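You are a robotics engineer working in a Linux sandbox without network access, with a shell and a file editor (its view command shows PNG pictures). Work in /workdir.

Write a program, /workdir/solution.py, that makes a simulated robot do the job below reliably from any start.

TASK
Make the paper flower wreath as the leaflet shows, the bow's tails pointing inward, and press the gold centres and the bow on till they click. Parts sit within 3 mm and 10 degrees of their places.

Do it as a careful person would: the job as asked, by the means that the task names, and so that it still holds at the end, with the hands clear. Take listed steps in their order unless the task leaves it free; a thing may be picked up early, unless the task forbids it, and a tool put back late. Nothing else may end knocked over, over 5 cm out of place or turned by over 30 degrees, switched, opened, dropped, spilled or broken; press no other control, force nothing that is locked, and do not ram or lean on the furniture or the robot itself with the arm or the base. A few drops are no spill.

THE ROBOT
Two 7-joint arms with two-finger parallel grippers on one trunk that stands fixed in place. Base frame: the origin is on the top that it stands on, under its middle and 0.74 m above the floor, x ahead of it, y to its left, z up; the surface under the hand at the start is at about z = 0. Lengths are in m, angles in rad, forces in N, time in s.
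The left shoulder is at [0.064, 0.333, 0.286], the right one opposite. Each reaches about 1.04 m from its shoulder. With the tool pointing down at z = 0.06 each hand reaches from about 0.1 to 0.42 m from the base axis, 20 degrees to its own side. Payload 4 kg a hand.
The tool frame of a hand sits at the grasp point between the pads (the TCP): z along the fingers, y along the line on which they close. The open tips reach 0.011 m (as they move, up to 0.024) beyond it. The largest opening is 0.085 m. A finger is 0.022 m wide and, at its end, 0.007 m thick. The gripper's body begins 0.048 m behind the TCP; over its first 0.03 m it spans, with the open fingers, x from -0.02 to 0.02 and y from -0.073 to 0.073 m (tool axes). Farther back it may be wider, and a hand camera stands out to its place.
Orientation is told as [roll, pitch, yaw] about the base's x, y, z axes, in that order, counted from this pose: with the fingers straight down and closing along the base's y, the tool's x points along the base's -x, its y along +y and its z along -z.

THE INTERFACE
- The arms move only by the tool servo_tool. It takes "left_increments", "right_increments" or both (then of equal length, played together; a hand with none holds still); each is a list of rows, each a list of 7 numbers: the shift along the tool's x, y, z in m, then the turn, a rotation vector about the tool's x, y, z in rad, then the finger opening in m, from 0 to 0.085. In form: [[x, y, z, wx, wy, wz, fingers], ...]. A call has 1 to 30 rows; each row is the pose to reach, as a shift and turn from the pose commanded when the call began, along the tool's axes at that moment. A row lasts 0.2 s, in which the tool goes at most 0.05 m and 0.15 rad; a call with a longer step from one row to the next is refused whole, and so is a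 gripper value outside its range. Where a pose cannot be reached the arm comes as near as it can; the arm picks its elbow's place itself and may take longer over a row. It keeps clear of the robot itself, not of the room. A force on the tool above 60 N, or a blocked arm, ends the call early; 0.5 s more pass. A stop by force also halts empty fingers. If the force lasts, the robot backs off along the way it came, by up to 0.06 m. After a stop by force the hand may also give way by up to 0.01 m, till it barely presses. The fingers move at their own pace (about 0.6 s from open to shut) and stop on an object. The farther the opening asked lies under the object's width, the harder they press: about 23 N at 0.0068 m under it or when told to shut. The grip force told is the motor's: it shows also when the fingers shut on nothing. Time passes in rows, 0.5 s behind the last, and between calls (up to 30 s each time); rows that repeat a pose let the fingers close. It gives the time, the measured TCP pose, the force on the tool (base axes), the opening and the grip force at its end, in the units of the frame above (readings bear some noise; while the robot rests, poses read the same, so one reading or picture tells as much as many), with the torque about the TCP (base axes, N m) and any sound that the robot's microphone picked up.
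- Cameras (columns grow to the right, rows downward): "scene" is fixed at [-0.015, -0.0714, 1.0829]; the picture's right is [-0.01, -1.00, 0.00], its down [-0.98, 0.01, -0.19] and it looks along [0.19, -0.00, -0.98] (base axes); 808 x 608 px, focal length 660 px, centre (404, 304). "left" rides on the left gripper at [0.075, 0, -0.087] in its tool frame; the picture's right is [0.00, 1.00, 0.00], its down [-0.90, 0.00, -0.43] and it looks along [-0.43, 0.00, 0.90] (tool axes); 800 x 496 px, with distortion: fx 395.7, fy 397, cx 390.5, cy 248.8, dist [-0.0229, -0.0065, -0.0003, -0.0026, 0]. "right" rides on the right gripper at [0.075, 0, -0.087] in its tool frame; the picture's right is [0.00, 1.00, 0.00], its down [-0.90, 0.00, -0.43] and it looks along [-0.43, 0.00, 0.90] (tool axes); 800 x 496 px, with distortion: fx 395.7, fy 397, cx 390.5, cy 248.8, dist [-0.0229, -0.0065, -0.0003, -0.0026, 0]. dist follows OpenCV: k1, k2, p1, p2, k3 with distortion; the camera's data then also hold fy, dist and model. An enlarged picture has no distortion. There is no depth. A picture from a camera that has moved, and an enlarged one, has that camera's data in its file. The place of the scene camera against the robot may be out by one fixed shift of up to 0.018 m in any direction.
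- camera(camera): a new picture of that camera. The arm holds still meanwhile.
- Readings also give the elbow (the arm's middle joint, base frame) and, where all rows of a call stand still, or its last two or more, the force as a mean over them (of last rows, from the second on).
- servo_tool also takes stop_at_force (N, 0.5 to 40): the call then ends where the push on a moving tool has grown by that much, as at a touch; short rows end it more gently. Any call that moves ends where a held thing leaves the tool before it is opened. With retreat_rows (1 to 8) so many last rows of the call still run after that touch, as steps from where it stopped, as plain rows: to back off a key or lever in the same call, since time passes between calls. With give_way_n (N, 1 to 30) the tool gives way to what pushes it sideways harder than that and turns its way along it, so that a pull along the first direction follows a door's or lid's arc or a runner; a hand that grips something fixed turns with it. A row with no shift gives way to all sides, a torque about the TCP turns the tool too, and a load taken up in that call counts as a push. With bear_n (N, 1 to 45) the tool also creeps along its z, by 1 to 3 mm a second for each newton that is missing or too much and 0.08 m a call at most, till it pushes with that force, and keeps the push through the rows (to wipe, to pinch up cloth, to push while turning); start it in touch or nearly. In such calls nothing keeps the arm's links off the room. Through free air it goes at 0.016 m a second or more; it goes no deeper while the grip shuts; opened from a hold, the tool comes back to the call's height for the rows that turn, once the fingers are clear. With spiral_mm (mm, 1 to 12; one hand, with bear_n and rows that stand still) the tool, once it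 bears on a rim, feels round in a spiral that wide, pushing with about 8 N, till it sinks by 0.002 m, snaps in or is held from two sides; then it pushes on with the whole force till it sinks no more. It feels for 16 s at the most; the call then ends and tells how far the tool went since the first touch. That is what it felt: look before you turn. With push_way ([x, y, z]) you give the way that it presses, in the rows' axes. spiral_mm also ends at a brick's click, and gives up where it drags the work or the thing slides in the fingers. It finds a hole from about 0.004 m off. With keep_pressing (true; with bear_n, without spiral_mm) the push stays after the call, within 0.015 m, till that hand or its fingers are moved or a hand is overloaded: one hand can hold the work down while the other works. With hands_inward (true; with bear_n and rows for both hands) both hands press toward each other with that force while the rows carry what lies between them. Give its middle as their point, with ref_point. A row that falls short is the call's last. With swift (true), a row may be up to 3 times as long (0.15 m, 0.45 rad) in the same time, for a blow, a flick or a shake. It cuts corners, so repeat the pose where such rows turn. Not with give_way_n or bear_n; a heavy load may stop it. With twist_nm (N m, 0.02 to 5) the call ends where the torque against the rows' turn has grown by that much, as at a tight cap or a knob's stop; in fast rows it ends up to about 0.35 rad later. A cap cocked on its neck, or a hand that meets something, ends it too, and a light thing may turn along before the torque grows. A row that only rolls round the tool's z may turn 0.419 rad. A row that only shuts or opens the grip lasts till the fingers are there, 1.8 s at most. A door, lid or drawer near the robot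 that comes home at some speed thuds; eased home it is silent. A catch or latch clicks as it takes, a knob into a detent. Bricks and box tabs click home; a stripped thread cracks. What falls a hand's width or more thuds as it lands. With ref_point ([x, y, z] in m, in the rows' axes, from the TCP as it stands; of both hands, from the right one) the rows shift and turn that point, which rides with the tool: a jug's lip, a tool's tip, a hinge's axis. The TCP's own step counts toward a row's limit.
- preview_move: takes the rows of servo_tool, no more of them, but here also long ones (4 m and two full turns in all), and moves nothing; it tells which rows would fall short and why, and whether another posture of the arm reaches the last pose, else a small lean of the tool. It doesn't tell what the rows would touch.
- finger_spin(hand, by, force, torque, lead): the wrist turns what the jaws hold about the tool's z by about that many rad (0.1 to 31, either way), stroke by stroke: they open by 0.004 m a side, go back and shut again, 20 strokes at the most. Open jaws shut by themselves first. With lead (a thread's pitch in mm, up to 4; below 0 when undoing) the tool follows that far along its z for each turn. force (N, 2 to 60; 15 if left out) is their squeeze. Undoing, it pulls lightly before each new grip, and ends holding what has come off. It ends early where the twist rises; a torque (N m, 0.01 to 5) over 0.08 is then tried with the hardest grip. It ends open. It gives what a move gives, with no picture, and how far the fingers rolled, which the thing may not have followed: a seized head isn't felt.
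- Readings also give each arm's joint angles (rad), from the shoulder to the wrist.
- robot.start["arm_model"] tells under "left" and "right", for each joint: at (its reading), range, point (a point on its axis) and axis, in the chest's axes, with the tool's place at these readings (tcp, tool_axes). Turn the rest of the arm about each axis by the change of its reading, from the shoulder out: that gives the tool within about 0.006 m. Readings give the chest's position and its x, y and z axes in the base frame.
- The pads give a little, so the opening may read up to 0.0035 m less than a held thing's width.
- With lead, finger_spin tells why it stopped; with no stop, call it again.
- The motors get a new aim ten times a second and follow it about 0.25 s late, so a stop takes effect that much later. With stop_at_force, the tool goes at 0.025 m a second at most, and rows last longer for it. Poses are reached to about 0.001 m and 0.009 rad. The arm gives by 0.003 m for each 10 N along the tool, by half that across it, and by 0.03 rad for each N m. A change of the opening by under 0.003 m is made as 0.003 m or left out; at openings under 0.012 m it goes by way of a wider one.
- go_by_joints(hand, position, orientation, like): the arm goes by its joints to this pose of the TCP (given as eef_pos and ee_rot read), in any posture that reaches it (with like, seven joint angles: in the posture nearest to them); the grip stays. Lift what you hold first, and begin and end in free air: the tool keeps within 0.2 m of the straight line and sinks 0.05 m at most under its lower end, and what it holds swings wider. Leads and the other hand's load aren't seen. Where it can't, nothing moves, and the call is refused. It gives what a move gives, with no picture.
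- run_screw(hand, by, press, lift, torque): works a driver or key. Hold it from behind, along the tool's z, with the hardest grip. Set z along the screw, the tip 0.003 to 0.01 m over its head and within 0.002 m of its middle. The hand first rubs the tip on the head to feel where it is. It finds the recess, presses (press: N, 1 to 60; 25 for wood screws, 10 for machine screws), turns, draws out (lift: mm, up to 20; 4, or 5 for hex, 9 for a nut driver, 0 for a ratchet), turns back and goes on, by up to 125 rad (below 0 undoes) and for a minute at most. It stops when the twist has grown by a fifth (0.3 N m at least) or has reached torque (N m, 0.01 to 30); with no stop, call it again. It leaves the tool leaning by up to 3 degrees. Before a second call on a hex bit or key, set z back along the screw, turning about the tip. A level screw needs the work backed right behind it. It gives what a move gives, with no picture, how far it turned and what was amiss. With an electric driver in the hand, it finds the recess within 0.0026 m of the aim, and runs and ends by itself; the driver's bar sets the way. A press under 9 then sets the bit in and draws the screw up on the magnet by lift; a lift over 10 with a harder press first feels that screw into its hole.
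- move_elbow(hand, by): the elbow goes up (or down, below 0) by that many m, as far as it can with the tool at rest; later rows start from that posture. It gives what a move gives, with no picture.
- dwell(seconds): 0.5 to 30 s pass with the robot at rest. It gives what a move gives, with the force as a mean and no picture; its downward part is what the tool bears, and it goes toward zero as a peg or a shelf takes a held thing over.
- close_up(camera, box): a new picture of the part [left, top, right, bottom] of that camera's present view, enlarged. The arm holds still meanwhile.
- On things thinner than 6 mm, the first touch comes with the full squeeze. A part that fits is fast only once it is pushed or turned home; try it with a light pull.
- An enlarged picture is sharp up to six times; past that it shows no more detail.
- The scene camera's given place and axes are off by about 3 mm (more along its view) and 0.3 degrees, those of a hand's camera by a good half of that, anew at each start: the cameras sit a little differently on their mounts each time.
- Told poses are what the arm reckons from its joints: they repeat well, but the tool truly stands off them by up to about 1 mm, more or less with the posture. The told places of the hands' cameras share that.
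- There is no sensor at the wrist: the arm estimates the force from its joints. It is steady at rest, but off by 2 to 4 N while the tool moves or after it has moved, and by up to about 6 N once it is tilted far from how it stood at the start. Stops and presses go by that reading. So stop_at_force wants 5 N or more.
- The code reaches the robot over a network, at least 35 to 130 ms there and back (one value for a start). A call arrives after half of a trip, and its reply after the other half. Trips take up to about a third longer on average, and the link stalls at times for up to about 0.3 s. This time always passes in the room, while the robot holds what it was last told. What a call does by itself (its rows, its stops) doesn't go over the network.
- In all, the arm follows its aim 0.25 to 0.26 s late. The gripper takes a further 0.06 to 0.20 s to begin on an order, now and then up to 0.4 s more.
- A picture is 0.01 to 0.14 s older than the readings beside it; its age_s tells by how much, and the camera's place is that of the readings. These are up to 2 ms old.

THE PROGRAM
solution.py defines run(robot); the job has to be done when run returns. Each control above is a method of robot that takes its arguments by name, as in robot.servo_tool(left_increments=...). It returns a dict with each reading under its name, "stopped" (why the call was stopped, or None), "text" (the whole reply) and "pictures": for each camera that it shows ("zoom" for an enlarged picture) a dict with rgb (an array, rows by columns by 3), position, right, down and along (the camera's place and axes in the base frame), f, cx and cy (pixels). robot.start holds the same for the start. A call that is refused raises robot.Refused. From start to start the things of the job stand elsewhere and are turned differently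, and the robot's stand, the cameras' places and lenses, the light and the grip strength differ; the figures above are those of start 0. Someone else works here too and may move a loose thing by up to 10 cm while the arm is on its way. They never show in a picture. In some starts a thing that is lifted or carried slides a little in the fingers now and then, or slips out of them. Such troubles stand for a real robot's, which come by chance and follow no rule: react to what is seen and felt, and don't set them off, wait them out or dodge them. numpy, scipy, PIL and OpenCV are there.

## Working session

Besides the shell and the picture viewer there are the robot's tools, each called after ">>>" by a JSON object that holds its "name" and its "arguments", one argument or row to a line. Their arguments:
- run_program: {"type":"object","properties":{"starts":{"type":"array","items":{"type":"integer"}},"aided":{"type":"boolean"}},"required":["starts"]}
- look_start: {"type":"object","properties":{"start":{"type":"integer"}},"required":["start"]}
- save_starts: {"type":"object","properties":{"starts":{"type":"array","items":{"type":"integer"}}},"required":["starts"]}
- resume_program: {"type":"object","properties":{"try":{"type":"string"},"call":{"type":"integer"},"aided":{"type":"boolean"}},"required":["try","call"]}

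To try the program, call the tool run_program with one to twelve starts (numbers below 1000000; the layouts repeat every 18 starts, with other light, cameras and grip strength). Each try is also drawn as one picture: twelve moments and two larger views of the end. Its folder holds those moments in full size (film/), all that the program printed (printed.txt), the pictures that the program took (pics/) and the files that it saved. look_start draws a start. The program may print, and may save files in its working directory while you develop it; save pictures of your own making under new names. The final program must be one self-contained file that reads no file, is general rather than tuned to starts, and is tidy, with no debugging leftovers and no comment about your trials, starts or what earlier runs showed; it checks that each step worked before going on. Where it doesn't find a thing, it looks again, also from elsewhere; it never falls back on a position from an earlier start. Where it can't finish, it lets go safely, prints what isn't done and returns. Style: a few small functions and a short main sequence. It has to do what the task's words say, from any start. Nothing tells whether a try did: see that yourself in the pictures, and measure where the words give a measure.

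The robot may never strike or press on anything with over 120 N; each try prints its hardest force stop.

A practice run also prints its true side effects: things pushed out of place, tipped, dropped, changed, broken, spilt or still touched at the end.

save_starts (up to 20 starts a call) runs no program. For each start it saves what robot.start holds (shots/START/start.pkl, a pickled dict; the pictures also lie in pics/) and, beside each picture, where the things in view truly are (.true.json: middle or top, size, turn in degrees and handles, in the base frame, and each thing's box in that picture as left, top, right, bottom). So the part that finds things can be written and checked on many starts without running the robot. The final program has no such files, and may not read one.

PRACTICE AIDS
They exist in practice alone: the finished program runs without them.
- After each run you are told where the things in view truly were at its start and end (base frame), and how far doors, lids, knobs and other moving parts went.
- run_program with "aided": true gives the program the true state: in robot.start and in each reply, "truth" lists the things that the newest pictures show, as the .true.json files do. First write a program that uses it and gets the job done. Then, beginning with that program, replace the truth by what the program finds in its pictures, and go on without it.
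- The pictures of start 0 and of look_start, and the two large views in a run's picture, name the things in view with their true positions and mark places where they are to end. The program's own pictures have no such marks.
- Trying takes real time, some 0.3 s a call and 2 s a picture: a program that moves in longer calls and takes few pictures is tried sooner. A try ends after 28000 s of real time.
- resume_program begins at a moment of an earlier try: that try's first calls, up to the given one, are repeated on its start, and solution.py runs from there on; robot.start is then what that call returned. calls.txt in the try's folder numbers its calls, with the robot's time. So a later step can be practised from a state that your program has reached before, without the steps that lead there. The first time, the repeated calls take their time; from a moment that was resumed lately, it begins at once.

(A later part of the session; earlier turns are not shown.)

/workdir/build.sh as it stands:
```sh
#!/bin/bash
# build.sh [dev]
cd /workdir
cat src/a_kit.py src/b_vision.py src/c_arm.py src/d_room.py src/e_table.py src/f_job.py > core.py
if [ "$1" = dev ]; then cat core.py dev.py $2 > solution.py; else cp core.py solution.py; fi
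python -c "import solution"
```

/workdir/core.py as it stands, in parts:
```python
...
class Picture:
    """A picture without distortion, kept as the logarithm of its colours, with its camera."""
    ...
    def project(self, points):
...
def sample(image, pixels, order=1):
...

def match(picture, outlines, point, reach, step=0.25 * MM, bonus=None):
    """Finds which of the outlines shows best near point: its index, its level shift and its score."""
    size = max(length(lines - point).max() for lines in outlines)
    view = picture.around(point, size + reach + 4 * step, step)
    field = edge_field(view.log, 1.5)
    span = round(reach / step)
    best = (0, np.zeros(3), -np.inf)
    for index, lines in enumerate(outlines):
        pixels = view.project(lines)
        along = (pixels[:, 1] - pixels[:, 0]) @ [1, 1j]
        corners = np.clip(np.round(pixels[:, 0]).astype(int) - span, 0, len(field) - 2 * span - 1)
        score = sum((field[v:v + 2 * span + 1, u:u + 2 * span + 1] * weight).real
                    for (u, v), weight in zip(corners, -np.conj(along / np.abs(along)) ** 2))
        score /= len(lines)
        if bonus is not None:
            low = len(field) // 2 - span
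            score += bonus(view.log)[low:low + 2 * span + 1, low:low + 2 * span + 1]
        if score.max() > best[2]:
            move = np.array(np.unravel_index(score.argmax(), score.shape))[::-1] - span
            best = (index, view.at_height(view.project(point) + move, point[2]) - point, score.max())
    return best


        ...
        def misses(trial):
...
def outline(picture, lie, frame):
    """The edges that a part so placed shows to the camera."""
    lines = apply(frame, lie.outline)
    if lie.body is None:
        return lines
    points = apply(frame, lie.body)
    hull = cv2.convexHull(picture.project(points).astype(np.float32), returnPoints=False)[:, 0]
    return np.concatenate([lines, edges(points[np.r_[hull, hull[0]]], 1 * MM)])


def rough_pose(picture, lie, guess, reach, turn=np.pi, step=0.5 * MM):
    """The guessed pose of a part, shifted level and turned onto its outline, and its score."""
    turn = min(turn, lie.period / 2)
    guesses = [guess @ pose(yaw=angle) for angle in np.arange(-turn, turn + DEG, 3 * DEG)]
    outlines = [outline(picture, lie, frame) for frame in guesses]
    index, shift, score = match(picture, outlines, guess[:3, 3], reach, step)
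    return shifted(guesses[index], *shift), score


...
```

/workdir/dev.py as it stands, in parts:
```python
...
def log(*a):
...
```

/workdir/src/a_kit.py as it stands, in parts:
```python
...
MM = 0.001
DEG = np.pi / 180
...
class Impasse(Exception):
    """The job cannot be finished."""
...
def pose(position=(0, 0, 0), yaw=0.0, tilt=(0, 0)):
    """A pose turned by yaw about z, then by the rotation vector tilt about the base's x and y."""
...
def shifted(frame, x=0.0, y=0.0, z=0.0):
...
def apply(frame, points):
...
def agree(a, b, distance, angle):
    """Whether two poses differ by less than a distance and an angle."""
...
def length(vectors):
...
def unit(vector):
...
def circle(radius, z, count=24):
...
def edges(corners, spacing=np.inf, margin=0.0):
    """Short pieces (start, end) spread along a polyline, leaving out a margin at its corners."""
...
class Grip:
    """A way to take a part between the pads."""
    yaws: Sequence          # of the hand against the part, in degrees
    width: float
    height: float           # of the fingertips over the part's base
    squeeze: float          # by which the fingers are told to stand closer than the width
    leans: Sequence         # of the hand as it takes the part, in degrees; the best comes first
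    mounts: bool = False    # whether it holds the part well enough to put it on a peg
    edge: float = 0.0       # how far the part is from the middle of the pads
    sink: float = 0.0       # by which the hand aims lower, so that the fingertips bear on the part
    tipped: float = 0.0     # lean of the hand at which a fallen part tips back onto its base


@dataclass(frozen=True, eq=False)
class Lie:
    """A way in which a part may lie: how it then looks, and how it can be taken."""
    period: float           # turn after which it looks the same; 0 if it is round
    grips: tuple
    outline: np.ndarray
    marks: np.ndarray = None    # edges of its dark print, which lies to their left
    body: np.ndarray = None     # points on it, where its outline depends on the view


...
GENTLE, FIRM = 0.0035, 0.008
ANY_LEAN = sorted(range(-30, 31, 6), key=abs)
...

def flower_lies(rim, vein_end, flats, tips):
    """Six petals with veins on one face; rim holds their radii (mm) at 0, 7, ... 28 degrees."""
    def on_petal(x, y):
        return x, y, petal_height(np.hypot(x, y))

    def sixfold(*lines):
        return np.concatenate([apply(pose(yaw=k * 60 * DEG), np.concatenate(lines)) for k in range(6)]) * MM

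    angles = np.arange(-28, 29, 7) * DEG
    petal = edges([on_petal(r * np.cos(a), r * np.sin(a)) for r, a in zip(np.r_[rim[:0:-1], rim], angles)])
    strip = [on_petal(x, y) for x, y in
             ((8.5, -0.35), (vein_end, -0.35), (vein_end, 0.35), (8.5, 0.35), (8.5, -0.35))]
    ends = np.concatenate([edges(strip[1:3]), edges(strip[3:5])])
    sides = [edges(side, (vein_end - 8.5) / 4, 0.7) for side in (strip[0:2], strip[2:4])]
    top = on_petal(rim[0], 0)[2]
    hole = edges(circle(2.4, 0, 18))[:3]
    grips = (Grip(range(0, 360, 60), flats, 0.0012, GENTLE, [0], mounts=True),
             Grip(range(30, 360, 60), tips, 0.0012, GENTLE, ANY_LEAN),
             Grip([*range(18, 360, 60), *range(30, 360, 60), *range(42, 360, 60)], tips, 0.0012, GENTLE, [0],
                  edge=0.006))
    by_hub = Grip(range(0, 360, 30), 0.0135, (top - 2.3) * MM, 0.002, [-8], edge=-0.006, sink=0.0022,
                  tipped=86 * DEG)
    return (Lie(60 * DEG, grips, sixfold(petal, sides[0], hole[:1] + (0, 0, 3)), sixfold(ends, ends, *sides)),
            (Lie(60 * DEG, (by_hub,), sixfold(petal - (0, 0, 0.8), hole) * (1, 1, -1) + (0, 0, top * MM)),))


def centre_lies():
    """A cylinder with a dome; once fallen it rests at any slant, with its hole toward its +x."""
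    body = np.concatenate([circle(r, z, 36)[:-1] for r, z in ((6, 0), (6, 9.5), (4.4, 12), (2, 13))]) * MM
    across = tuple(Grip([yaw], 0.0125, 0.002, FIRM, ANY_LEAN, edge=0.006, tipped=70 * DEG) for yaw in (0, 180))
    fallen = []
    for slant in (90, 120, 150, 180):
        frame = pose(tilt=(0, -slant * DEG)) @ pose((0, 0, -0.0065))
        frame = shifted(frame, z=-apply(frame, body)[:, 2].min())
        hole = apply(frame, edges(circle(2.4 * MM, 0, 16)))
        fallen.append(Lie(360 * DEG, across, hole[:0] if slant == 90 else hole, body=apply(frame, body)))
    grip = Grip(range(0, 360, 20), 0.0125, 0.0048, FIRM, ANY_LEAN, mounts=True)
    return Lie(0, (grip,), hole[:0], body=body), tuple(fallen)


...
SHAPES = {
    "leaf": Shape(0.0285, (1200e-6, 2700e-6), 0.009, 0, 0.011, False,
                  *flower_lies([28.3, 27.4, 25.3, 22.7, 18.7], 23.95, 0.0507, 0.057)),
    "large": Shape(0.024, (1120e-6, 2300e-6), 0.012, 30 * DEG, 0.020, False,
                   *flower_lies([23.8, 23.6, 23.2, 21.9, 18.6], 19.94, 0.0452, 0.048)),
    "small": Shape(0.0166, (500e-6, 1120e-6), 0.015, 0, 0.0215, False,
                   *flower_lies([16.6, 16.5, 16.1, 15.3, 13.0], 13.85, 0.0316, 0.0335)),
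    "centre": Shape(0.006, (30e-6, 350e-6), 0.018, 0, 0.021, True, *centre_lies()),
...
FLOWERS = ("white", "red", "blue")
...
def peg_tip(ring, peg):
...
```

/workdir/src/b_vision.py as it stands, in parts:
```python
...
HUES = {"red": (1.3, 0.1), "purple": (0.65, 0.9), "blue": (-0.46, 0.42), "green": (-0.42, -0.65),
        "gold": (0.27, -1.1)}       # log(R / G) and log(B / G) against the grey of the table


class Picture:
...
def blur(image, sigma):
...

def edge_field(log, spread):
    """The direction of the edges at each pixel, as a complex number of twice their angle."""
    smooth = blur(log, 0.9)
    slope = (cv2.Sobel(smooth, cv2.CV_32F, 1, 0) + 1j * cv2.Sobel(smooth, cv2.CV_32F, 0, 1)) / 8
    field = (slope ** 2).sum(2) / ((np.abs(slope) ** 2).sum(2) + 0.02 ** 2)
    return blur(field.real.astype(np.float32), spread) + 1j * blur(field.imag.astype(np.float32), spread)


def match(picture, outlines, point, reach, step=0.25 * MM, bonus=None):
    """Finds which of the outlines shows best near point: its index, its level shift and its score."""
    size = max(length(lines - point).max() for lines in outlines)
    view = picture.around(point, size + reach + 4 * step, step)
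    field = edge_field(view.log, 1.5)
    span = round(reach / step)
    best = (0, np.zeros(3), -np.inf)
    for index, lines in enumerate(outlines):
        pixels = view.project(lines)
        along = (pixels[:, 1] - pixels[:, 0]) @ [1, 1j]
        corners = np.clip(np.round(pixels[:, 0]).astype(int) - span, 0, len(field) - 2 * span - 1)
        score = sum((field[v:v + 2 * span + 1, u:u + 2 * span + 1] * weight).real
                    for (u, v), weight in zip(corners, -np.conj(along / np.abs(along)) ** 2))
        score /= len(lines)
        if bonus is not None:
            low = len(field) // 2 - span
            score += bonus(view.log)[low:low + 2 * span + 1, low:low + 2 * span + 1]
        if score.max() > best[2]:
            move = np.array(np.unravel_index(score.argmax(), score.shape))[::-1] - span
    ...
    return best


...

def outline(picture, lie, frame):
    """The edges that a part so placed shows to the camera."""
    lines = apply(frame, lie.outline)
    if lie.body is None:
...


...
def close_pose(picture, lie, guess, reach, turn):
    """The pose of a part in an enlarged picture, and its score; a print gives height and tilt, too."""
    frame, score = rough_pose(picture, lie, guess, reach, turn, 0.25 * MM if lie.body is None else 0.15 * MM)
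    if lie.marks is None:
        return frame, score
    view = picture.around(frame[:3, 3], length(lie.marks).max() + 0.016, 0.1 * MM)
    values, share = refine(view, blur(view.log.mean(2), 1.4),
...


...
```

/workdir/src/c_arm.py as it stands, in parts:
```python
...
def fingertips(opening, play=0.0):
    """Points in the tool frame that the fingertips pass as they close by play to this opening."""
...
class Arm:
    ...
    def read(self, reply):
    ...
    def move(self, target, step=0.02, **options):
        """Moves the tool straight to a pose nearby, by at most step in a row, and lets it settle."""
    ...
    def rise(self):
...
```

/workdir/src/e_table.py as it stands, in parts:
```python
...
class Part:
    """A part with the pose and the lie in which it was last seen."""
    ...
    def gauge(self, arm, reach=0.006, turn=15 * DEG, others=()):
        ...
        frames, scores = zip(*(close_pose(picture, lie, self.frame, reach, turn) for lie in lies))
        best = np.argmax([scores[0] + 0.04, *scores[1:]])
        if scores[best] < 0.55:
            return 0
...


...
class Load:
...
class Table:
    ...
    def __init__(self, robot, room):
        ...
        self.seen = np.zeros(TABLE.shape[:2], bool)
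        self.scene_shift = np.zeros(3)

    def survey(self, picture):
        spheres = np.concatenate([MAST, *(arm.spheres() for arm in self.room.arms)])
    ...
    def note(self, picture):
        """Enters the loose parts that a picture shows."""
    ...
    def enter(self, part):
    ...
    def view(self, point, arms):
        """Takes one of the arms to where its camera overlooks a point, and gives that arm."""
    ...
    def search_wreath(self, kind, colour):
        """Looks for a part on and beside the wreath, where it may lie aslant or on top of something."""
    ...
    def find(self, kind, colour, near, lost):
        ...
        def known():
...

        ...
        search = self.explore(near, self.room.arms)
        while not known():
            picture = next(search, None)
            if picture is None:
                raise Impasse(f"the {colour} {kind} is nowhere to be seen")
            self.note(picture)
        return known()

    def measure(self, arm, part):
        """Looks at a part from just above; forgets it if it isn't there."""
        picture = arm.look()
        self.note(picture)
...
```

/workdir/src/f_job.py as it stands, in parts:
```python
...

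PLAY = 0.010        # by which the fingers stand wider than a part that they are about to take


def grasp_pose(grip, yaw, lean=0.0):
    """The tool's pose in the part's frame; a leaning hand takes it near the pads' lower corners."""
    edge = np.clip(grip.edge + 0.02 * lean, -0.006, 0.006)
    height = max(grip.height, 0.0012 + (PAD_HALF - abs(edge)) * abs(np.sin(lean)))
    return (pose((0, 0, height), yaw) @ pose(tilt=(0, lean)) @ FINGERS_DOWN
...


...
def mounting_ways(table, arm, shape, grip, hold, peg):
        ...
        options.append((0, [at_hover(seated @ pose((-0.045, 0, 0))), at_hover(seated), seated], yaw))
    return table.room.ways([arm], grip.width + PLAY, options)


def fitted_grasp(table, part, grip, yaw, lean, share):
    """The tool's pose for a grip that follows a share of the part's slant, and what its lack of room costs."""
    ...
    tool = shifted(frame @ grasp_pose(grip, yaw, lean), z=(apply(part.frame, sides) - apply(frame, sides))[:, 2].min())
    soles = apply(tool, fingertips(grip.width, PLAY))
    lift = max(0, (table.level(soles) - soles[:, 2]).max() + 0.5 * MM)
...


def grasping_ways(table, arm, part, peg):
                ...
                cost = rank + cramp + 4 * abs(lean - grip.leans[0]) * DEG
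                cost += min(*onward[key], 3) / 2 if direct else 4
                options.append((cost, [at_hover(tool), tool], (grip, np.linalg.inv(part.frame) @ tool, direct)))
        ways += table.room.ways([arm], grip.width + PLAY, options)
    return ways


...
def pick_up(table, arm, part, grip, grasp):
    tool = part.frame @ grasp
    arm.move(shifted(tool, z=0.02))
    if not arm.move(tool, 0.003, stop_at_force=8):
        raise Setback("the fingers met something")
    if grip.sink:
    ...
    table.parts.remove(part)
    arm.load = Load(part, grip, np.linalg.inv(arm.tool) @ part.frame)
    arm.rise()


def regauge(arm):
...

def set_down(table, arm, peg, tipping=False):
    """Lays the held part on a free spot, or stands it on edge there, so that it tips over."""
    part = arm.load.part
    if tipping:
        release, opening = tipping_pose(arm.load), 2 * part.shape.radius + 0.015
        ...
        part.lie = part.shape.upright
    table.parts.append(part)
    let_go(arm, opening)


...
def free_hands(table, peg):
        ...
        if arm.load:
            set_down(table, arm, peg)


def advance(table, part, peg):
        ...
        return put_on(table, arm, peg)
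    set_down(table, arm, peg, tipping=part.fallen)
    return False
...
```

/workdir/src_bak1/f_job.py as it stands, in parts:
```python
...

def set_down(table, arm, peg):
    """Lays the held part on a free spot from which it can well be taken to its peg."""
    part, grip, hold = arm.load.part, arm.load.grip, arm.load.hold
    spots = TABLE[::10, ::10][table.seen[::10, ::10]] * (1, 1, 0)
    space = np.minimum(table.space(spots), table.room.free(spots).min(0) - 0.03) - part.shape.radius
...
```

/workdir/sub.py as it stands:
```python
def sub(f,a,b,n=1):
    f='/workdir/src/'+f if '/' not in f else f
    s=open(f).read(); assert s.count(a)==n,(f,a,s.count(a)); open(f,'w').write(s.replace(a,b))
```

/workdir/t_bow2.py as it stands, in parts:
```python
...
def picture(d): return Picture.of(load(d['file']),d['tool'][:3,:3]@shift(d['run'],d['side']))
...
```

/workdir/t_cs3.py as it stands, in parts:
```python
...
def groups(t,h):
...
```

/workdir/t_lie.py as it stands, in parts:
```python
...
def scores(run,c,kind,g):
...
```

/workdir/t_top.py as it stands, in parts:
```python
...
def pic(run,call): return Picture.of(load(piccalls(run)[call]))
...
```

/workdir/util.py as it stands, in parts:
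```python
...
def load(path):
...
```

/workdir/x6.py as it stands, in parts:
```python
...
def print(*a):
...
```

```bash
cd /workdir; cp -r src src_bak3; python - <<'E'
from sub import sub
sub('a_kit.py','''    across = tuple(Grip([yaw], 0.0125, 0.002, FIRM, ANY_LEAN, edge=0.006, tipped=70 * DEG) for yaw in (0, 180))
    fallen = []
    for slant in (90, 120, 150, 180):
        frame = pose(tilt=(0, -slant * DEG)) @ pose((0, 0, -0.0065))
        frame = shifted(frame, z=-apply(frame, body)[:, 2].min())
        hole = apply(frame, edges(circle(2.4 * MM, 0, 16)))
        fallen.append(Lie(360 * DEG, across, hole[:0] if slant == 90 else hole, body=apply(frame, body)))
    grip = Grip(range(0, 360, 20), 0.0125, 0.0048, FIRM, ANY_LEAN, mounts=True)
    return Lie(0, (grip,), hole[:0], body=body), tuple(fallen)
''','''    base = np.concatenate([edges(circle(radius * MM, 0, 16)) for radius in (2.3, 6)])

    def slanted(slant, period, *grips):
        frame = pose(tilt=(0, -slant * DEG)) @ pose((0, 0, -0.0065))
        frame = shifted(frame, z=-apply(frame, body)[:, 2].min())
        return Lie(period, grips, apply(frame, base), body=apply(frame, body))

    def across(yaws, **details):
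        return Grip(yaws, 0.0125, 0.002, FIRM, ANY_LEAN, **details)

    any_yaw, tipping = range(0, 360, 20), {"edge": 0.006, "tipped": 70 * DEG}
    fallen = [slanted(slant, 360 * DEG, across([0], **tipping), across([180])) for slant in (90, 120, 155)]
    return (Lie(0, (Grip(any_yaw, 0.0125, 0.0048, FIRM, ANY_LEAN, mounts=True),), base, body=body),
            (*fallen, slanted(180, 0, across(any_yaw, **tipping))))
''')
sub('a_kit.py','''    body: np.ndarray = None     # points on it, where its outline depends on the view
''','''    body: np.ndarray = None     # points on a solid part; outline then holds the edges of its base
''')
sub('b_vision.py','''def match(picture, outlines, point, reach, step=0.25 * MM, bonus=None):
    """Finds which of the outlines shows best near point: its index, its level shift and its score."""
''','''def match(picture, outlines, point, reach, step=0.25 * MM, bonus=None, usual=None):
    """Finds which of the outlines shows best near point: its index, its level shift and its score.

    Lines beyond the usual number raise the score where they show, and lower it where they don't.
    """
''')
sub('b_vision.py','''        score /= len(lines)
''','''        score = 0.35 + (score - 0.35 * len(lines)) / (usual or len(lines))
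''')
sub('b_vision.py','''    hull = cv2.convexHull(picture.project(points).astype(np.float32), returnPoints=False)[:, 0]
    return np.concatenate([lines, edges(points[np.r_[hull, hull[0]]], 1 * MM)])
''','''    hull = cv2.convexHull(picture.project(points).astype(np.float32), returnPoints=False)[:, 0]
    base = lines[:, 0].mean(0)
    facing = unit(base - points.mean(0)) @ unit(picture.position - base) > 0.1
    return np.concatenate([lines[:len(lines) * facing], edges(points[np.r_[hull, hull[0]]], 1 * MM)])
''')
sub('b_vision.py','''    index, shift, score = match(picture, outlines, guess[:3, 3], reach, step)
''','''    usual = None if lie.body is None else 60
    index, shift, score = match(picture, outlines, guess[:3, 3], reach, step, usual=usual)
''')
E
./build.sh; python - <<'E'
import core as c, numpy as np
l=c.SHAPES['centre'].upright
p=c.Picture(None,np.array([0.075,0,0.16]),np.array([[0,1,0],[-0.9,0,-0.43],[-0.43,0,-0.9]]),np.array([400,400]),np.array([400,250]))
print(len(c.outline(p,l,c.pose())), [len(c.outline(p,f,c.pose())) for f in c.SHAPES['centre'].fallen],[len(c.outline(p,f,c.pose(yaw=3))) for f in c.SHAPES['centre'].fallen])
E
```

```text
56 [94, 88, 68, 88] [62, 68, 94, 88]
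```

```bash
cd /workdir; python - <<'E'
from sub import sub
sub('b_vision.py','''    base = lines[:, 0].mean(0)
    facing = unit(base - points.mean(0)) @ unit(picture.position - base) > 0.1
    return np.concatenate([lines[:len(lines) * facing], edges(points[np.r_[hull, hull[0]]], 1 * MM)])
''','''    corners = points[np.r_[hull, hull[0]]]
    way = np.r_[0, np.cumsum(length(np.diff(picture.project(corners), axis=0)))]
    stops = (np.arange(CONTOUR_LINES)[:, None] + (0.5, 0.51)) * way[-1] / CONTOUR_LINES
    contour = np.stack([np.interp(stops, way, values) for values in corners.T], -1)
    base = lines[:, 0].mean(0)
    facing = unit(base - points.mean(0)) @ unit(picture.position - base) > 0.1
    return np.concatenate([contour, lines]) if facing else contour
''')
sub('b_vision.py','''usual = None if lie.body is None else 60''','''usual = None if lie.body is None else CONTOUR_LINES''')
sub('b_vision.py','''against the grey of the table
''','''against the grey of the table
CONTOUR_LINES = 48
''')
E
./build.sh; cat > t_gold.py <<'E'
from t_top import *
from multiprocessing import Pool
def items(run):
    L=open(f'runs/{run}/log.txt').read().splitlines(); out=[]; step=''; prev=''
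    for i,l in enumerate(L):
        if l.startswith('=== STEP'): step=re.findall(r"'(\w+)'",l)[0]
        m=re.match(r'  (\d+) (\w+)',l)
        if m:
            if m[2]=='close_up' and step=='centre' and i+1<len(L):
                g=re.match(r'    rough \(([-\d.]+),([-\d.]+),([-\d.]+)\)',L[i+1])
                if g: out.append((run,int(m[1]),np.array(g.groups(),float)/1e3,prev))
            prev=m[2]
    return out
def ev(a):
    run,call,g,prev=a; p=pic(run,call); s=SHAPES['centre']
    r=[close_pose(p,l,pose(g),0.005,np.pi) for l in (s.upright,*s.fallen)]
    return run,call,prev,[round(float(x[1]),2) for x in r],[x[0] for x in r]
if __name__=='__main__':
    its=[i for r in sys.argv[2:] for d in sorted(glob.glob('runs/'+r)) for i in items(d[5:]) if (i[3]=='camera')==(sys.argv[1]=='c')]
    R=Pool(8).map(ev,its); pickle.dump(R,open('v/gold.pkl','wb'))
    print(len(R))
    for run,call,prev,s,f in R:
        if max(s[1:])>s[0]-0.06 or s[0]<0.62: print(run,call,s,np.argmax(s))
E
nproc; time python t_gold.py c '022*' '021*' '020*' '029*30'
```

```text
2
97
022_start16 247 [0.3, 0.26, 0.27, 0.18, 0.06] 0
022_start16 274 [0.87, 0.61, 0.62, 0.72, 0.85] 0
022_start16 298 [0.83, 0.61, 0.58, 0.68, 0.81] 0
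022_start19 283 [0.79, 0.54, 0.63, 0.6, 0.74] 0
022_start20 235 [0.81, 0.68, 0.86, 0.76, 0.79] 2
022_start20 289 [0.79, 0.66, 0.7, 0.82, 0.84] 4
022_start22 256 [0.82, 0.57, 0.61, 0.71, 0.78] 0
022_start23 248 [0.82, 0.66, 0.61, 0.71, 0.86] 4
022_start23 274 [0.83, 0.62, 0.7, 0.76, 0.78] 0
022_start23 277 [0.83, 0.65, 0.72, 0.79, 0.8] 0
022_start23 302 [0.88, 0.74, 0.78, 0.8, 0.88] 0
022_start23 305 [0.87, 0.72, 0.75, 0.82, 0.86] 0
022_start24 289 [0.85, 0.58, 0.6, 0.76, 0.81] 0
022_start27 291 [0.84, 0.69, 0.6, 0.69, 0.84] 0
022_start29 310 [0.81, 0.65, 0.75, 0.84, 0.89] 4
022_start29 334 [0.82, 0.64, 0.67, 0.79, 0.88] 4
022_start29 359 [0.84, 0.69, 0.72, 0.88, 0.93] 4
022_start7 233 [0.87, 0.64, 0.64, 0.8, 0.83] 0
022_start7 258 [0.89, 0.64, 0.66, 0.83, 0.88] 0
029_start30 491 [0.27, 0.41, 0.35, 0.23, 0.11] 1
029_start30 507 [0.52, 0.73, 0.61, 0.63, 0.46] 1
029_start30 511 [0.66, 0.88, 0.5, 0.58, 0.65] 1
029_start30 515 [0.55, 0.91, 0.58, 0.67, 0.57] 1
029_start30 519 [0.78, 0.87, 0.64, 0.58, 0.72] 1
029_start30 539 [0.75, 0.55, 0.6, 1.05, 0.99] 3
029_start30 542 [0.77, 0.62, 0.73, 0.9, 0.85] 3
029_start30 545 [0.76, 0.61, 0.68, 0.93, 0.94] 4
029_start30 588 [0.75, 0.61, 0.66, 0.96, 0.9] 3
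029_start30 595 [0.73, 0.65, 0.69, 0.81, 0.86] 4
029_start30 601 [0.75, 0.6, 0.6, 0.91, 0.89] 3
029_start30 644 [0.76, 0.57, 0.55, 0.9, 0.94] 4
029_start30 650 [0.75, 0.63, 0.67, 0.75, 0.93] 4
029_start30 656 [0.75, 0.59, 0.66, 0.93, 0.91] 3
029_start30 662 [0.76, 0.61, 0.69, 0.82, 0.9] 4
029_start30 668 [0.75, 0.6, 0.67, 0.91, 0.91] 3
029_start30 674 [0.75, 0.63, 0.63, 0.84, 0.89] 4
029_start30 680 [0.74, 0.6, 0.68, 0.93, 0.91] 3
029_start30 686 [0.75, 0.66, 0.58, 0.83, 0.9] 4
029_start30 692 [0.75, 0.59, 0.61, 0.91, 0.93] 4
029_start30 735 [0.79, 0.55, 0.58, 0.94, 0.9] 3
029_start30 785 [0.56, 0.56, 0.64, 0.92, 0.65] 3
029_start30 790 [0.47, 0.51, 0.53, 0.41, 0.34] 2
029_start30 793 [0.69, 0.59, 0.45, 0.76, 0.76] 3
029_start30 797 [0.45, 0.67, 0.58, 0.77, 0.49] 3
029_start30 804 [0.53, 0.57, 0.63, 0.93, 0.63] 3
029_start30 810 [0.47, 0.65, 0.55, 0.71, 0.59] 3
029_start30 813 [0.45, 0.56, 0.65, 0.64, 0.51] 2
029_start30 818 [0.58, 0.66, 0.58, 0.99, 0.5] 3
029_start30 823 [0.6, 0.62, 0.75, 0.71, 0.67] 2
029_start30 831 [0.62, 0.58, 0.52, 0.89, 0.71] 3
029_start30 837 [0.61, 0.63, 0.58, 0.65, 0.67] 4
029_start30 840 [0.44, 0.7, 0.56, 0.78, 0.56] 3
029_start30 845 [0.56, 0.64, 0.57, 0.97, 0.47] 3
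029_start30 848 [0.69, 0.68, 0.64, 1.06, 0.63] 3
029_start30 866 [0.57, 0.88, 0.56, 0.58, 0.53] 1
029_start30 869 [0.63, 0.88, 0.61, 0.58, 0.56] 1
029_start30 889 [0.48, 0.77, 0.71, 0.96, 0.49] 3
029_start30 892 [0.61, 0.77, 0.73, 0.92, 0.55] 3
029_start30 895 [0.67, 0.78, 0.71, 0.94, 0.62] 3
029_start30 898 [0.65, 0.77, 0.71, 0.95, 0.66] 3
029_start30 917 [0.02, 0.02, 0.02, -0.2, -0.21] 0
029_start30 920 [0.85, 0.61, 0.62, 0.7, 0.82] 0
029_start30 945 [0.21, 0.27, 0.27, 0.2, 0.17] 1
029_start30 950 [0.25, 0.29, 0.14, 0.17, 0.1] 1
029_start30 955 [0.63, 0.68, 0.62, 0.74, 0.49] 3
029_start30 961 [0.82, 0.84, 0.7, 0.78, 0.76] 1
029_start30 964 [0.71, 0.68, 0.73, 0.73, 0.64] 2
029_start30 972 [0.75, 0.63, 0.72, 0.67, 0.66] 0
029_start30 996 [0.74, 0.62, 0.7, 0.66, 0.64] 0
029_start30 1004 [0.75, 0.63, 0.72, 0.66, 0.65] 0
029_start30 1012 [0.76, 0.64, 0.73, 0.66, 0.65] 0
029_start30 1028 [0.76, 0.63, 0.71, 0.65, 0.64] 0
029_start30 1036 [0.75, 0.63, 0.7, 0.66, 0.66] 0
029_start30 1044 [0.76, 0.63, 0.71, 0.64, 0.66] 0
029_start30 1052 [0.74, 0.64, 0.69, 0.65, 0.66] 0
029_start30 1060 [0.75, 0.61, 0.71, 0.63, 0.63] 0
029_start30 1076 [0.73, 0.68, 0.74, 0.71, 0.65] 2
029_start30 1084 [0.74, 0.68, 0.73, 0.73, 0.62] 0
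029_start30 1092 [0.75, 0.71, 0.74, 0.73, 0.64] 0
029_start30 1100 [0.74, 0.7, 0.73, 0.73, 0.64] 0
real	0m18.061s
user	0m35.010s
sys	0m0.406s
```

```bash
cd /workdir; python - <<'E'
from sub import sub
sub('b_vision.py','''def edge_field(log, spread):
    """The direction of the edges at each pixel, as a complex number of twice their angle."""
    smooth = blur(log, 0.9)
    slope = (cv2.Sobel(smooth, cv2.CV_32F, 1, 0) + 1j * cv2.Sobel(smooth, cv2.CV_32F, 0, 1)) / 8
    field = (slope ** 2).sum(2) / ((np.abs(slope) ** 2).sum(2) + 0.02 ** 2)
    return blur(field.real.astype(np.float32), spread) + 1j * blur(field.imag.astype(np.float32), spread)
''','''def edge_field(log, faint):
    """The direction of the edges at each pixel, as a complex number of twice their angle."""
    smooth = blur(log, 0.9)
    slope = (cv2.Sobel(smooth, cv2.CV_32F, 1, 0) + 1j * cv2.Sobel(smooth, cv2.CV_32F, 0, 1)) / 8
    field = (slope ** 2).sum(2) / ((np.abs(slope) ** 2).sum(2) + faint ** 2)
    return blur(field.real.astype(np.float32), 1.5) + 1j * blur(field.imag.astype(np.float32), 1.5)
''')
sub('b_vision.py','''step=0.25 * MM, bonus=None, usual=None):''','''step, bonus=None, usual=None, faint=0.02):''')
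sub('b_vision.py','''    Lines beyond the usual number raise the score where they show, and lower it where they don't.
''','''    Lines beyond the usual number raise the score where they show, and lower it where they don't.
    Edges with a slope under faint count for little.
''')
sub('b_vision.py','''edge_field(view.log, 1.5)''','''edge_field(view.log, faint)''')
sub('b_vision.py','''    usual = None if lie.body is None else CONTOUR_LINES
    index, shift, score = match(picture, outlines, guess[:3, 3], reach, step, usual=usual)
''','''    solid = {} if lie.body is None else {"usual": CONTOUR_LINES, "faint": FAINT}
    index, shift, score = match(picture, outlines, guess[:3, 3], reach, step, **solid)
''')
sub('b_vision.py','''CONTOUR_LINES = 48
''','''CONTOUR_LINES = 48
import os; FAINT=float(os.environ.get('F',0.07))
''')
E
./build.sh; cat >> t_gold.py <<'E'
    up=np.array([s for run,call,_,s,f in R if '029' not in run and max(s)>0.5]); print('upright: min score',np.sort(up[:,0])[:3],'margin',np.sort(up[:,0]-up[:,1:].max(1))[:5].round(2))
    print([(call,s[0],max(s[1:]),int(np.argmax(s))) for run,call,_,s,f in R if '029' in run and call<1010])
E
sed -i 's/^        if max(s\[1:\])>s\[0\]-0.06.*/        pass/' t_gold.py
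for F in 0.05 0.08 0.12; do F=$F python t_gold.py c '022*' '021*' '020*' '029*30'; done
```

```text
97
upright: min score [0.53 0.58 0.61] margin [-0.02 -0.02 -0.01  0.01  0.03]
[(491, 0.21, 0.3, 1), (496, 0.72, 0.6, 0), (507, 0.39, 0.61, 1), (511, 0.53, 0.66, 1), (515, 0.43, 0.71, 1), (519, 0.68, 0.72, 1), (539, 0.65, 0.94, 3), (542, 0.64, 0.71, 3), (545, 0.63, 0.76, 3), (588, 0.63, 0.82, 3), (595, 0.6, 0.7, 4), (601, 0.63, 0.75, 3), (644, 0.64, 0.78, 4), (650, 0.63, 0.78, 4), (656, 0.63, 0.76, 3), (662, 0.62, 0.73, 4), (668, 0.63, 0.75, 3), (674, 0.61, 0.72, 4), (680, 0.61, 0.77, 3), (686, 0.62, 0.73, 4), (692, 0.63, 0.77, 4), (735, 0.68, 0.79, 3), (785, 0.44, 0.75, 3), (790, 0.35, 0.4, 2), (793, 0.53, 0.58, 3), (797, 0.35, 0.67, 3), (804, 0.43, 0.77, 3), (810, 0.41, 0.59, 3), (813, 0.39, 0.58, 2), (818, 0.49, 0.86, 3), (823, 0.54, 0.68, 2), (831, 0.48, 0.71, 3), (837, 0.52, 0.56, 1), (840, 0.37, 0.66, 3), (845, 0.48, 0.85, 3), (848, 0.58, 0.93, 3), (866, 0.47, 0.72, 1), (869, 0.55, 0.73, 1), (889, 0.37, 0.8, 3), (892, 0.47, 0.73, 3), (895, 0.5, 0.73, 3), (898, 0.53, 0.75, 3), (917, 0.0, 0.0, 0), (920, 0.67, 0.53, 0), (945, 0.18, 0.24, 1), (950, 0.21, 0.26, 1), (955, 0.45, 0.47, 3), (961, 0.71, 0.75, 1), (964, 0.57, 0.57, 0), (972, 0.6, 0.53, 0), (980, 0.61, 0.5, 0), (988, 0.62, 0.51, 0), (996, 0.6, 0.51, 0), (1004, 0.61, 0.53, 0)]
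97
upright: min score [0.51 0.51 0.51] margin [0.04 0.04 0.11 0.11 0.11]
[(491, 0.16, 0.25, 1), (496, 0.59, 0.43, 0), (507, 0.32, 0.5, 1), (511, 0.42, 0.47, 1), (515, 0.34, 0.53, 1), (519, 0.57, 0.57, 0), (539, 0.56, 0.84, 3), (542, 0.51, 0.56, 3), (545, 0.5, 0.61, 3), (588, 0.52, 0.7, 3), (595, 0.48, 0.54, 3), (601, 0.51, 0.62, 3), (644, 0.52, 0.63, 4), (650, 0.51, 0.63, 4), (656, 0.51, 0.63, 3), (662, 0.49, 0.57, 4), (668, 0.51, 0.62, 3), (674, 0.48, 0.55, 4), (680, 0.5, 0.63, 3), (686, 0.49, 0.57, 4), (692, 0.52, 0.62, 4), (735, 0.58, 0.67, 3), (785, 0.35, 0.58, 3), (790, 0.27, 0.31, 2), (793, 0.41, 0.43, 3), (797, 0.28, 0.55, 3), (804, 0.37, 0.64, 3), (810, 0.34, 0.5, 1), (813, 0.33, 0.51, 2), (818, 0.4, 0.72, 3), (823, 0.48, 0.61, 2), (831, 0.36, 0.55, 3), (837, 0.44, 0.49, 1), (840, 0.3, 0.55, 3), (845, 0.41, 0.72, 3), (848, 0.48, 0.78, 3), (866, 0.38, 0.56, 1), (869, 0.46, 0.59, 1), (889, 0.3, 0.63, 3), (892, 0.36, 0.56, 3), (895, 0.38, 0.56, 3), (898, 0.41, 0.56, 3), (917, 0.0, 0.0, 0), (920, 0.53, 0.35, 0), (945, 0.15, 0.22, 1), (950, 0.18, 0.23, 1), (955, 0.35, 0.34, 0), (961, 0.6, 0.65, 1), (964, 0.46, 0.42, 0), (972, 0.48, 0.38, 0), (980, 0.49, 0.37, 0), (988, 0.5, 0.37, 0), (996, 0.48, 0.37, 0), (1004, 0.49, 0.38, 0)]
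97Traceback (most recent call last):
  File "/workdir/t_gold.py", line 24, in <module>
    up=np.array([s for run,call,_,s,f in R if '029' not in run and max(s)>0.5]); print('upright: min score',np.sort(up[:,0])[:3],'margin',np.sort(up[:,0]-up[:,1:].max(1))[:5].round(2))
                                                                                                                    ~~^^^^^
IndexError: too many indices for array: array is 1-dimensional, but 2 were indexed
```

```bash
cd /workdir; F=0.02 python t_gold.py c '022*' '021*' '020*' '029*30' >/dev/null; cat > t_gold2.py <<'E'
from t_top import *
R=pickle.load(open('v/gold.pkl','rb')); s=SHAPES['centre']; up=[]
for run,call,_,sc,fr in R:
    if max(sc)<0.55: continue
    p=pic(run,call); k=1+np.argmax(sc[1:]); l=s.fallen[k-1]
    lines=apply(fr[k],l.outline)[:16,0]; c=lines.mean(0); g=blur(p.log[...,:2].mean(2),2)
    facing=unit(c-apply(fr[k],l.body).mean(0))@unit(p.position-c)
    d=np.median(sample(g,p.project(c+1.8*(lines-c))))-np.median(sample(g,p.project(c+0.5*(lines-c))))
    if '029' in run: print((call,k,round(facing,1),round(float(d),2)),end=' ')
    else: up.append((round(float(d),2),round(facing,1),round(sc[k]-sc[0],2)))
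print(); print(sorted(up)[::-1][:12]); print(sorted([u for u in up if u[1]<0.3],key=lambda u:-u[2]))
E
python t_gold2.py | sed 's/np\.[a-z0-9]*//g; s/[()]//g'
```

```text
496, 4, 0.9, 0.01 507, 1, -0.4, -0.18 511, 1, 0.2, 0.01 515, 1, 0.2, 0.21 519, 1, 0.7, 0.7 539, 3, 1.0, 2.06 542, 3, 1.0, 1.02 545, 4, 0.9, 0.89 588, 3, 1.0, 1.34 595, 4, 0.9, 1.1 601, 3, 1.0, 1.45 644, 4, 0.9, 1.18 650, 4, 0.8, 1.3 656, 3, 1.0, 1.4 662, 4, 0.9, 1.07 668, 3, 1.0, 1.39 674, 4, 0.9, 1.11 680, 3, 1.0, 1.37 686, 4, 0.9, 1.08 692, 4, 0.9, 1.3 735, 3, 1.0, 1.09 785, 3, 1.0, 0.81 793, 3, 0.9, 1.14 797, 3, 0.6, 1.11 804, 3, 1.0, 0.64 810, 3, 0.6, 1.1 813, 2, -0.3, 0.35 818, 3, 0.9, 1.31 823, 2, -0.3, 0.46 831, 3, 1.0, 0.88 837, 4, 0.8, 1.3 840, 3, 0.6, 1.12 845, 3, 0.9, 1.16 848, 3, 0.9, 1.59 866, 1, 0.4, 0.16 869, 1, 0.4, 0.39 889, 3, 0.7, 0.9 892, 3, 0.6, 0.92 895, 3, 0.6, 0.71 898, 3, 0.6, 0.72 920, 4, 0.9, -0.08 955, 3, 1.0, -0.32 961, 1, -0.8, -0.1 964, 2, 0.9, -0.12 972, 2, 0.9, -0.1 980, 2, 0.9, -0.1 988, 2, 0.9, -0.1 996, 2, 0.9, -0.09 1004, 2, 0.9, -0.08 1012, 2, 0.9, -0.09 1020, 2, 0.9, -0.1 1028, 2, 0.9, -0.1 1036, 2, 0.9, -0.1 1044, 2, 0.9, -0.11 1052, 2, 0.9, -0.1 1060, 2, 0.9, -0.09 1068, 2, 0.9, -0.11 1076, 2, 0.9, -0.13 1084, 2, 0.9, -0.14 1092, 2, 0.9, -0.12 1100, 2, 0.9, -0.11 
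[0.14, 0.9, 0.04, 0.11, 0.9, -0.05, 0.08, 0.9, 0.05, 0.05, 0.9, -0.18, 0.04, 0.9, -0.04, 0.04, 0.9, -0.09, 0.02, 0.9, 0.0, 0.0, 0.9, -0.08, -0.03, 0.9, -0.03, -0.04, 0.9, -0.08, -0.05, 0.9, -0.01, -0.05, 0.9, -0.12]
[]
```

```bash
cd /workdir; python - <<'E'
from sub import sub
sub('b_vision.py','''import os; FAINT=float(os.environ.get('F',0.07))
''','')
sub('b_vision.py','''    solid = {} if lie.body is None else {"usual": CONTOUR_LINES, "faint": FAINT}
    index, shift, score = match(picture, outlines, guess[:3, 3], reach, step, **solid)
''','''    usual = None if lie.body is None else CONTOUR_LINES
    index, shift, score = match(picture, outlines, guess[:3, 3], reach, step, usual=usual)
''')
sub('b_vision.py',''', usual=None, faint=0.02):''',''', usual=None):''')
sub('b_vision.py','''    Edges with a slope under faint count for little.
''','')
sub('b_vision.py','''edge_field(view.log, faint)''','''edge_field(view.log)''')
sub('b_vision.py','''edge_field(log, faint)''','''edge_field(log)''')
sub('b_vision.py','''faint ** 2''','''0.02 ** 2''')
sub('a_kit.py','''    base = np.concatenate([edges(circle(radius * MM, 0, 16)) for radius in (2.3, 6)])
''','''    hole = edges(circle(2.4 * MM, 0, 20))
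''')
sub('a_kit.py','apply(frame, base)','apply(frame, hole)')
sub('a_kit.py','mounts=True),), base,','mounts=True),), hole,')
sub('a_kit.py','outline then holds the edges of its base','outline then holds the rim of its hole')
sub('b_vision.py','''    base = lines[:, 0].mean(0)
    facing = unit(base - points.mean(0)) @ unit(picture.position - base) > 0.1
    return np.concatenate([contour, lines]) if facing else contour
''','''    return np.concatenate([contour, lines]) if facing(picture, lie, frame) > 0.1 else contour
''')
sub('b_vision.py','''def outline(picture, lie, frame):
''','''def facing(picture, lie, frame):
    """How squarely the hole of a solid part faces the camera, from -1 to 1."""
    hole, middle = apply(frame, [lie.outline[:, 0].mean(0), lie.body.mean(0)])
    return unit(hole - middle) @ unit(picture.position - hole)


def darkness(picture, rim):
    """By how much it is darker within a rim than around it."""
    light, middle = blur(picture.log[..., :2].mean(2), 2), rim.mean(0)
    inside, around = (sample(light, picture.project(middle + scale * (rim - middle))) for scale in (0.5, 1.8))
    return np.median(around) - np.median(inside)


def outline(picture, lie, frame):
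''')
sub('b_vision.py','''    if lie.marks is None:
        return frame, score
''','''    if lie.body is not None and facing(picture, lie, frame) > 0.5:
        score += np.interp(darkness(picture, apply(frame, lie.outline[:, 0])), (0.1, 0.6), (-0.25, 0.1))
    if lie.marks is None:
        return frame, score
''')
E
./build.sh; python t_gold.py c '022*' '021*' '020*' '01[6-9]*' '029*30' | sed 's/[(),]//g; s/0\././g'
```

```text
97
upright: min score [.74 .77 .79] margin [.11 .12 .13 .13 .13]
[491 .27 .41 1 496 .85 .61 0 507 .52 .73 1 511 .66 .82 1 515 .55 .83 1 519 .78 .78 0 539 .75 1.06 3 542 .77 .91 3 545 .76 .95 4 588 .75 .98 3 595 .73 .95 4 601 .75 .94 3 644 .76 1.01 4 650 .75 1.0 4 656 .75 .97 4 662 .76 .97 4 668 .75 .98 4 674 .75 .96 4 680 .74 .96 4 686 .75 .97 4 692 .75 .99 4 735 .79 .97 4 785 .56 .98 3 790 .47 .53 2 793 .69 .86 4 797 .45 .78 3 804 .53 .93 3 810 .47 .75 3 813 .45 .65 2 818 .58 1.05 3 823 .6 .79 4 831 .62 .99 3 837 .61 .77 4 840 .44 .77 3 845 .56 1.02 3 848 .69 1.1 3 866 .57 .79 1 869 .63 .79 1 889 .48 .99 3 892 .61 .93 3 895 .67 .97 3 898 .65 .99 3 917 .02 .02 0 920 .85 .62 0 945 .21 .27 1 950 .25 .29 1 955 .63 .68 1 961 .82 .84 1 964 .71 .68 0 972 .75 .63 0 980 .75 .4 0 988 .76 .64 0 996 .74 .62 0 1004 .75 .63 0]
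```

```bash
cd /workdir; python - <<'E'
from sub import sub
sub('a_kit.py','''    sink: float = 0.0       #''','''    play: float = 0.01      # by which the fingers stand wider than the part as they come down
    sink: float = 0.0       #''')
sub('a_kit.py','''tips back onto its base

''','''tips back onto its base

    @property
    def opening(self):
        return self.width + self.play

''')
sub('a_kit.py','''             Grip([*range(18, 360, 60), *range(30, 360, 60), *range(42, 360, 60)], tips, 0.0012, GENTLE, [0],
                  edge=0.006))
''','''             Grip([yaw + turn for yaw in range(30, 360, 60) for turn in (-15, 0, 15)], tips, 0.0012, GENTLE, [0],
                  edge=0.0075, play=0.005))
''')
sub('f_job.py','''PLAY = 0.010        # by which the fingers stand wider than a part that they are about to take


''','')
sub('f_job.py','''    edge = np.clip(grip.edge + 0.02 * lean, -0.006, 0.006)
''','''    edge = np.clip(grip.edge + 0.02 * lean, -0.006, max(0.006, grip.edge))
''')
sub('f_job.py','grip.width + PLAY','grip.opening',5)
sub('f_job.py','fingertips(grip.width, PLAY)','fingertips(grip.width, grip.play)')
sub('f_job.py','''                cost += min(*onward[key], 3) / 2 if direct else 4
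''','''                cost += min(*onward[key], 3) / 2 if direct else 4
                cost += 10 * sum(agree(tool, miss, 0.004, 10 * DEG) for miss in table.misses)
''')
sub('f_job.py','''    tool = part.frame @ grasp
    arm.move(shifted(tool, z=0.02))
''','''    tool = part.frame @ grasp
    table.misses.append(tool)
    arm.move(shifted(tool, z=0.02))
''')
sub('f_job.py','''Load(part, grip, np.linalg.inv(arm.tool) @ part.frame)
    arm.rise()
''','''Load(part, grip, np.linalg.inv(arm.tool) @ part.frame)
    arm.rise()
    table.misses.clear()
''')
sub('e_table.py','''        self.scene_shift = np.zeros(3)
''','''        self.scene_shift = np.zeros(3)
        self.misses = []        # poses of the tool in which it has just failed to take a part
''')
sub('e_table.py','''        best = np.argmax([scores[0] + 0.04, *scores[1:]])
''','''        best = np.argmax([score + 0.04 * (lie is self.lie) for lie, score in zip(lies, scores)])
''')
sub('f_job.py','''def set_down(table, arm, peg, tipping=False):
    """Lays the held part on a free spot, or stands it on edge there, so that it tips over."""
    part = arm.load.part
''','''def set_down(table, arm, peg):
    """Lays the held part on a free spot, or stands it on edge there, so that it tips over."""
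    part, tipping = arm.load.part, arm.load.grip.tipped
''')
sub('f_job.py','set_down(table, arm, peg, tipping=part.fallen)','set_down(table, arm, peg)')
sub('f_job.py','''    table.parts.append(part)
    return arm.clicked
''','''    table.enter(part)
    return arm.clicked
''')
sub('e_table.py','''        while not known():
            picture = next(search, None)
            if picture is None:
                raise Impasse(f"the {colour} {kind} is nowhere to be seen")
            self.note(picture)
        return known()
''','''        while not known():
            picture = next(search, None)
            if picture is None:
                self.search_wreath(kind, colour)
                break
            self.note(picture)
        if not known():
            raise Impasse(f"the {colour} {kind} is nowhere to be seen")
        return known()
''')
E
grep -n PLAY src/*; ./build.sh; cat > t_room.py <<'E'
from t_top import *
class T(Table):
    def __init__(s): s.parts=[];s.mounted=[];s.ring=pose((0.3,0,0))
t=T()
for kind in('leaf','large'):
    for peg in FLOWERS: t.mounted.append(Part(kind,peg,pose((*peg_tip(t.ring,peg)[:2],SHAPES[kind].seat))))
rng=np.random.default_rng(0)
for kind,rs in (('small',(0.030,0.027,0.112)),('large',(0.023,0.119)),('leaf',(0.0185,0.123)),('centre',(0.040,0.102)),('bow',(0.015,0.125))):
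  for r in rs:
    out=[]
    for b in range(90,271,10):
      worst=0
      for yaw in (0,15,30,45):
        p=Part(kind,'x',t.ring@pose(yaw=b*DEG)@pose((r,0,0),yaw*DEG))
        worst=max(worst,min(fitted_grasp(t,p,g,y*DEG,l*DEG,1)[0][2,3]-(p.frame@grasp_pose(g,y*DEG,l*DEG))[2,3] for g in p.lie.grips for y in g.yaws for l in g.leans))
      out.append(round(worst*1e3))
    print(kind,r,out)
E
python t_room.py
```

```text
small 0.03 [8, 8, 8, 8, 8, 8, 8, 8, 8, 8, 8, 8, 8, 8, 15, 15, 8, 8, 8]
small 0.027 [0, 0, 0, 0, 0, 0, 0, 0, 0, 0, 0, 0, 0, 0, 8, 8, 0, 0, 0]
small 0.112 [0, 0, 0, 0, 0, 0, 0, 0, 0, 0, 0, 0, 0, 0, 0, 0, 0, 0, 0]
large 0.023 [8, 8, 8, 8, 8, 8, 8, 8, 8, 8, 8, 8, 8, 8, 8, 8, 8, 8, 8]
large 0.119 [0, 0, 0, 0, 0, 0, 0, 0, 0, 0, 0, 0, 0, 0, 0, 0, 0, 0, 0]
leaf 0.0185 [8, 8, 8, 8, 8, 8, 8, 8, 8, 8, 8, 8, 8, 8, 8, 8, 8, 15, 15]
leaf 0.123 [0, 0, 0, 0, 0, 0, 0, 0, 0, 0, 0, 0, 0, 0, 0, 0, 0, 0, 0]
centre 0.04 [4, 4, 4, 4, 4, 4, 4, 5, 5, 6, 11, 11, 11, 6, 7, 7, 6, 11, 11]
centre 0.102 [0, 0, 0, 0, 0, 0, 0, 0, 0, 0, 7, 11, 7, 0, 0, 0, 0, 7, 11]
bow 0.015 [0, 0, 0, 0, 0, 0, 0, 0, 0, 0, 0, 0, 0, 0, 0, 0, 0, 0, 0]
bow 0.125 [0, 0, 0, 0, 0, 0, 0, 0, 0, 0, 0, 0, 0, 0, 0, 0, 0, 0, 0]
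```

```bash
cd /workdir; python - <<'E'
from sub import sub
sub('a_kit.py','''def flower_lies(rim, vein_end, flats, tips):''','''def flower_lies(rim, vein_end, flats):''')
sub('a_kit.py','''    grips = (Grip(range(0, 360, 60), flats, 0.0012, GENTLE, [0], mounts=True),
             Grip(range(30, 360, 60), tips, 0.0012, GENTLE, ANY_LEAN),
             Grip([yaw + turn for yaw in range(30, 360, 60) for turn in (-15, 0, 15)], tips, 0.0012, GENTLE, [0],
                  edge=0.0075, play=0.005))
''','''    grips = (Grip(range(0, 360, 60), flats, 0.0012, GENTLE, [0], mounts=True), by_tips(0, ANY_LEAN),
             *(by_tips(askew, [0], edge=0.0075, play=0.004) for askew in (0, 8, 16, 24)))
''')
sub('a_kit.py','''    angles = np.arange(-28, 29, 7) * DEG
''','''    def by_tips(askew, leans, **details):
        width = 2 * (apply(pose(yaw=askew * DEG), petal[:, 0])[:, 0].max() + 0.2) * MM
        yaws = sorted({yaw + side * askew for yaw in range(30, 360, 60) for side in (1, -1)})
        return Grip(yaws, width, 0.0012, GENTLE, leans, **details)

    angles = np.arange(-28, 29, 7) * DEG
''')
sub('a_kit.py','0.0507, 0.057)','0.0507)')
sub('a_kit.py','0.0452, 0.048)','0.0452)')
sub('a_kit.py','0.0316, 0.0335)','0.0316)')
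E
./build.sh; sed -i 's/for yaw in (0,15,30,45)/for yaw in range(0,60,6)/; s/range(90,271,10)/range(170,271,10)/' t_room.py; echo "
for k in ('leaf','large','small'): print([round(g.width*1e3,1) for g in SHAPES[k].upright.grips])" >> t_room.py; python t_room.py
```

```text
small 0.03 [0, 0, 0, 0, 0, 0, 15, 15, 0, 0, 0]
small 0.027 [0, 0, 0, 0, 0, 0, 0, 0, 0, 0, 0]
small 0.112 [0, 0, 0, 0, 0, 0, 0, 0, 0, 0, 0]
large 0.023 [0, 0, 0, 0, 0, 0, 0, 0, 0, 0, 0]
large 0.119 [0, 0, 0, 0, 0, 0, 0, 0, 0, 0, 0]
leaf 0.0185 [0, 0, 0, 0, 8, 0, 0, 0, 0, 8, 0]
leaf 0.123 [0, 0, 0, 0, 0, 0, 0, 0, 0, 0, 0]
centre 0.04 [5, 6, 11, 11, 11, 6, 7, 7, 6, 11, 11]
centre 0.102 [0, 4, 7, 11, 7, 4, 0, 0, 4, 7, 11]
bow 0.015 [0, 0, 0, 0, 0, 0, 0, 0, 0, 0, 0]
bow 0.125 [0, 0, 0, 0, 0, 0, 0, 0, 0, 0, 0]
[50.7, np.float64(55.9), np.float64(55.9), np.float64(55.8), np.float64(54.7), np.float64(52.5)]
[45.2, np.float64(47.6), np.float64(47.6), np.float64(47.6), np.float64(46.9), np.float64(45.8)]
[31.6, np.float64(33.4), np.float64(33.4), np.float64(33.3), np.float64(32.8), np.float64(32.0)]
```

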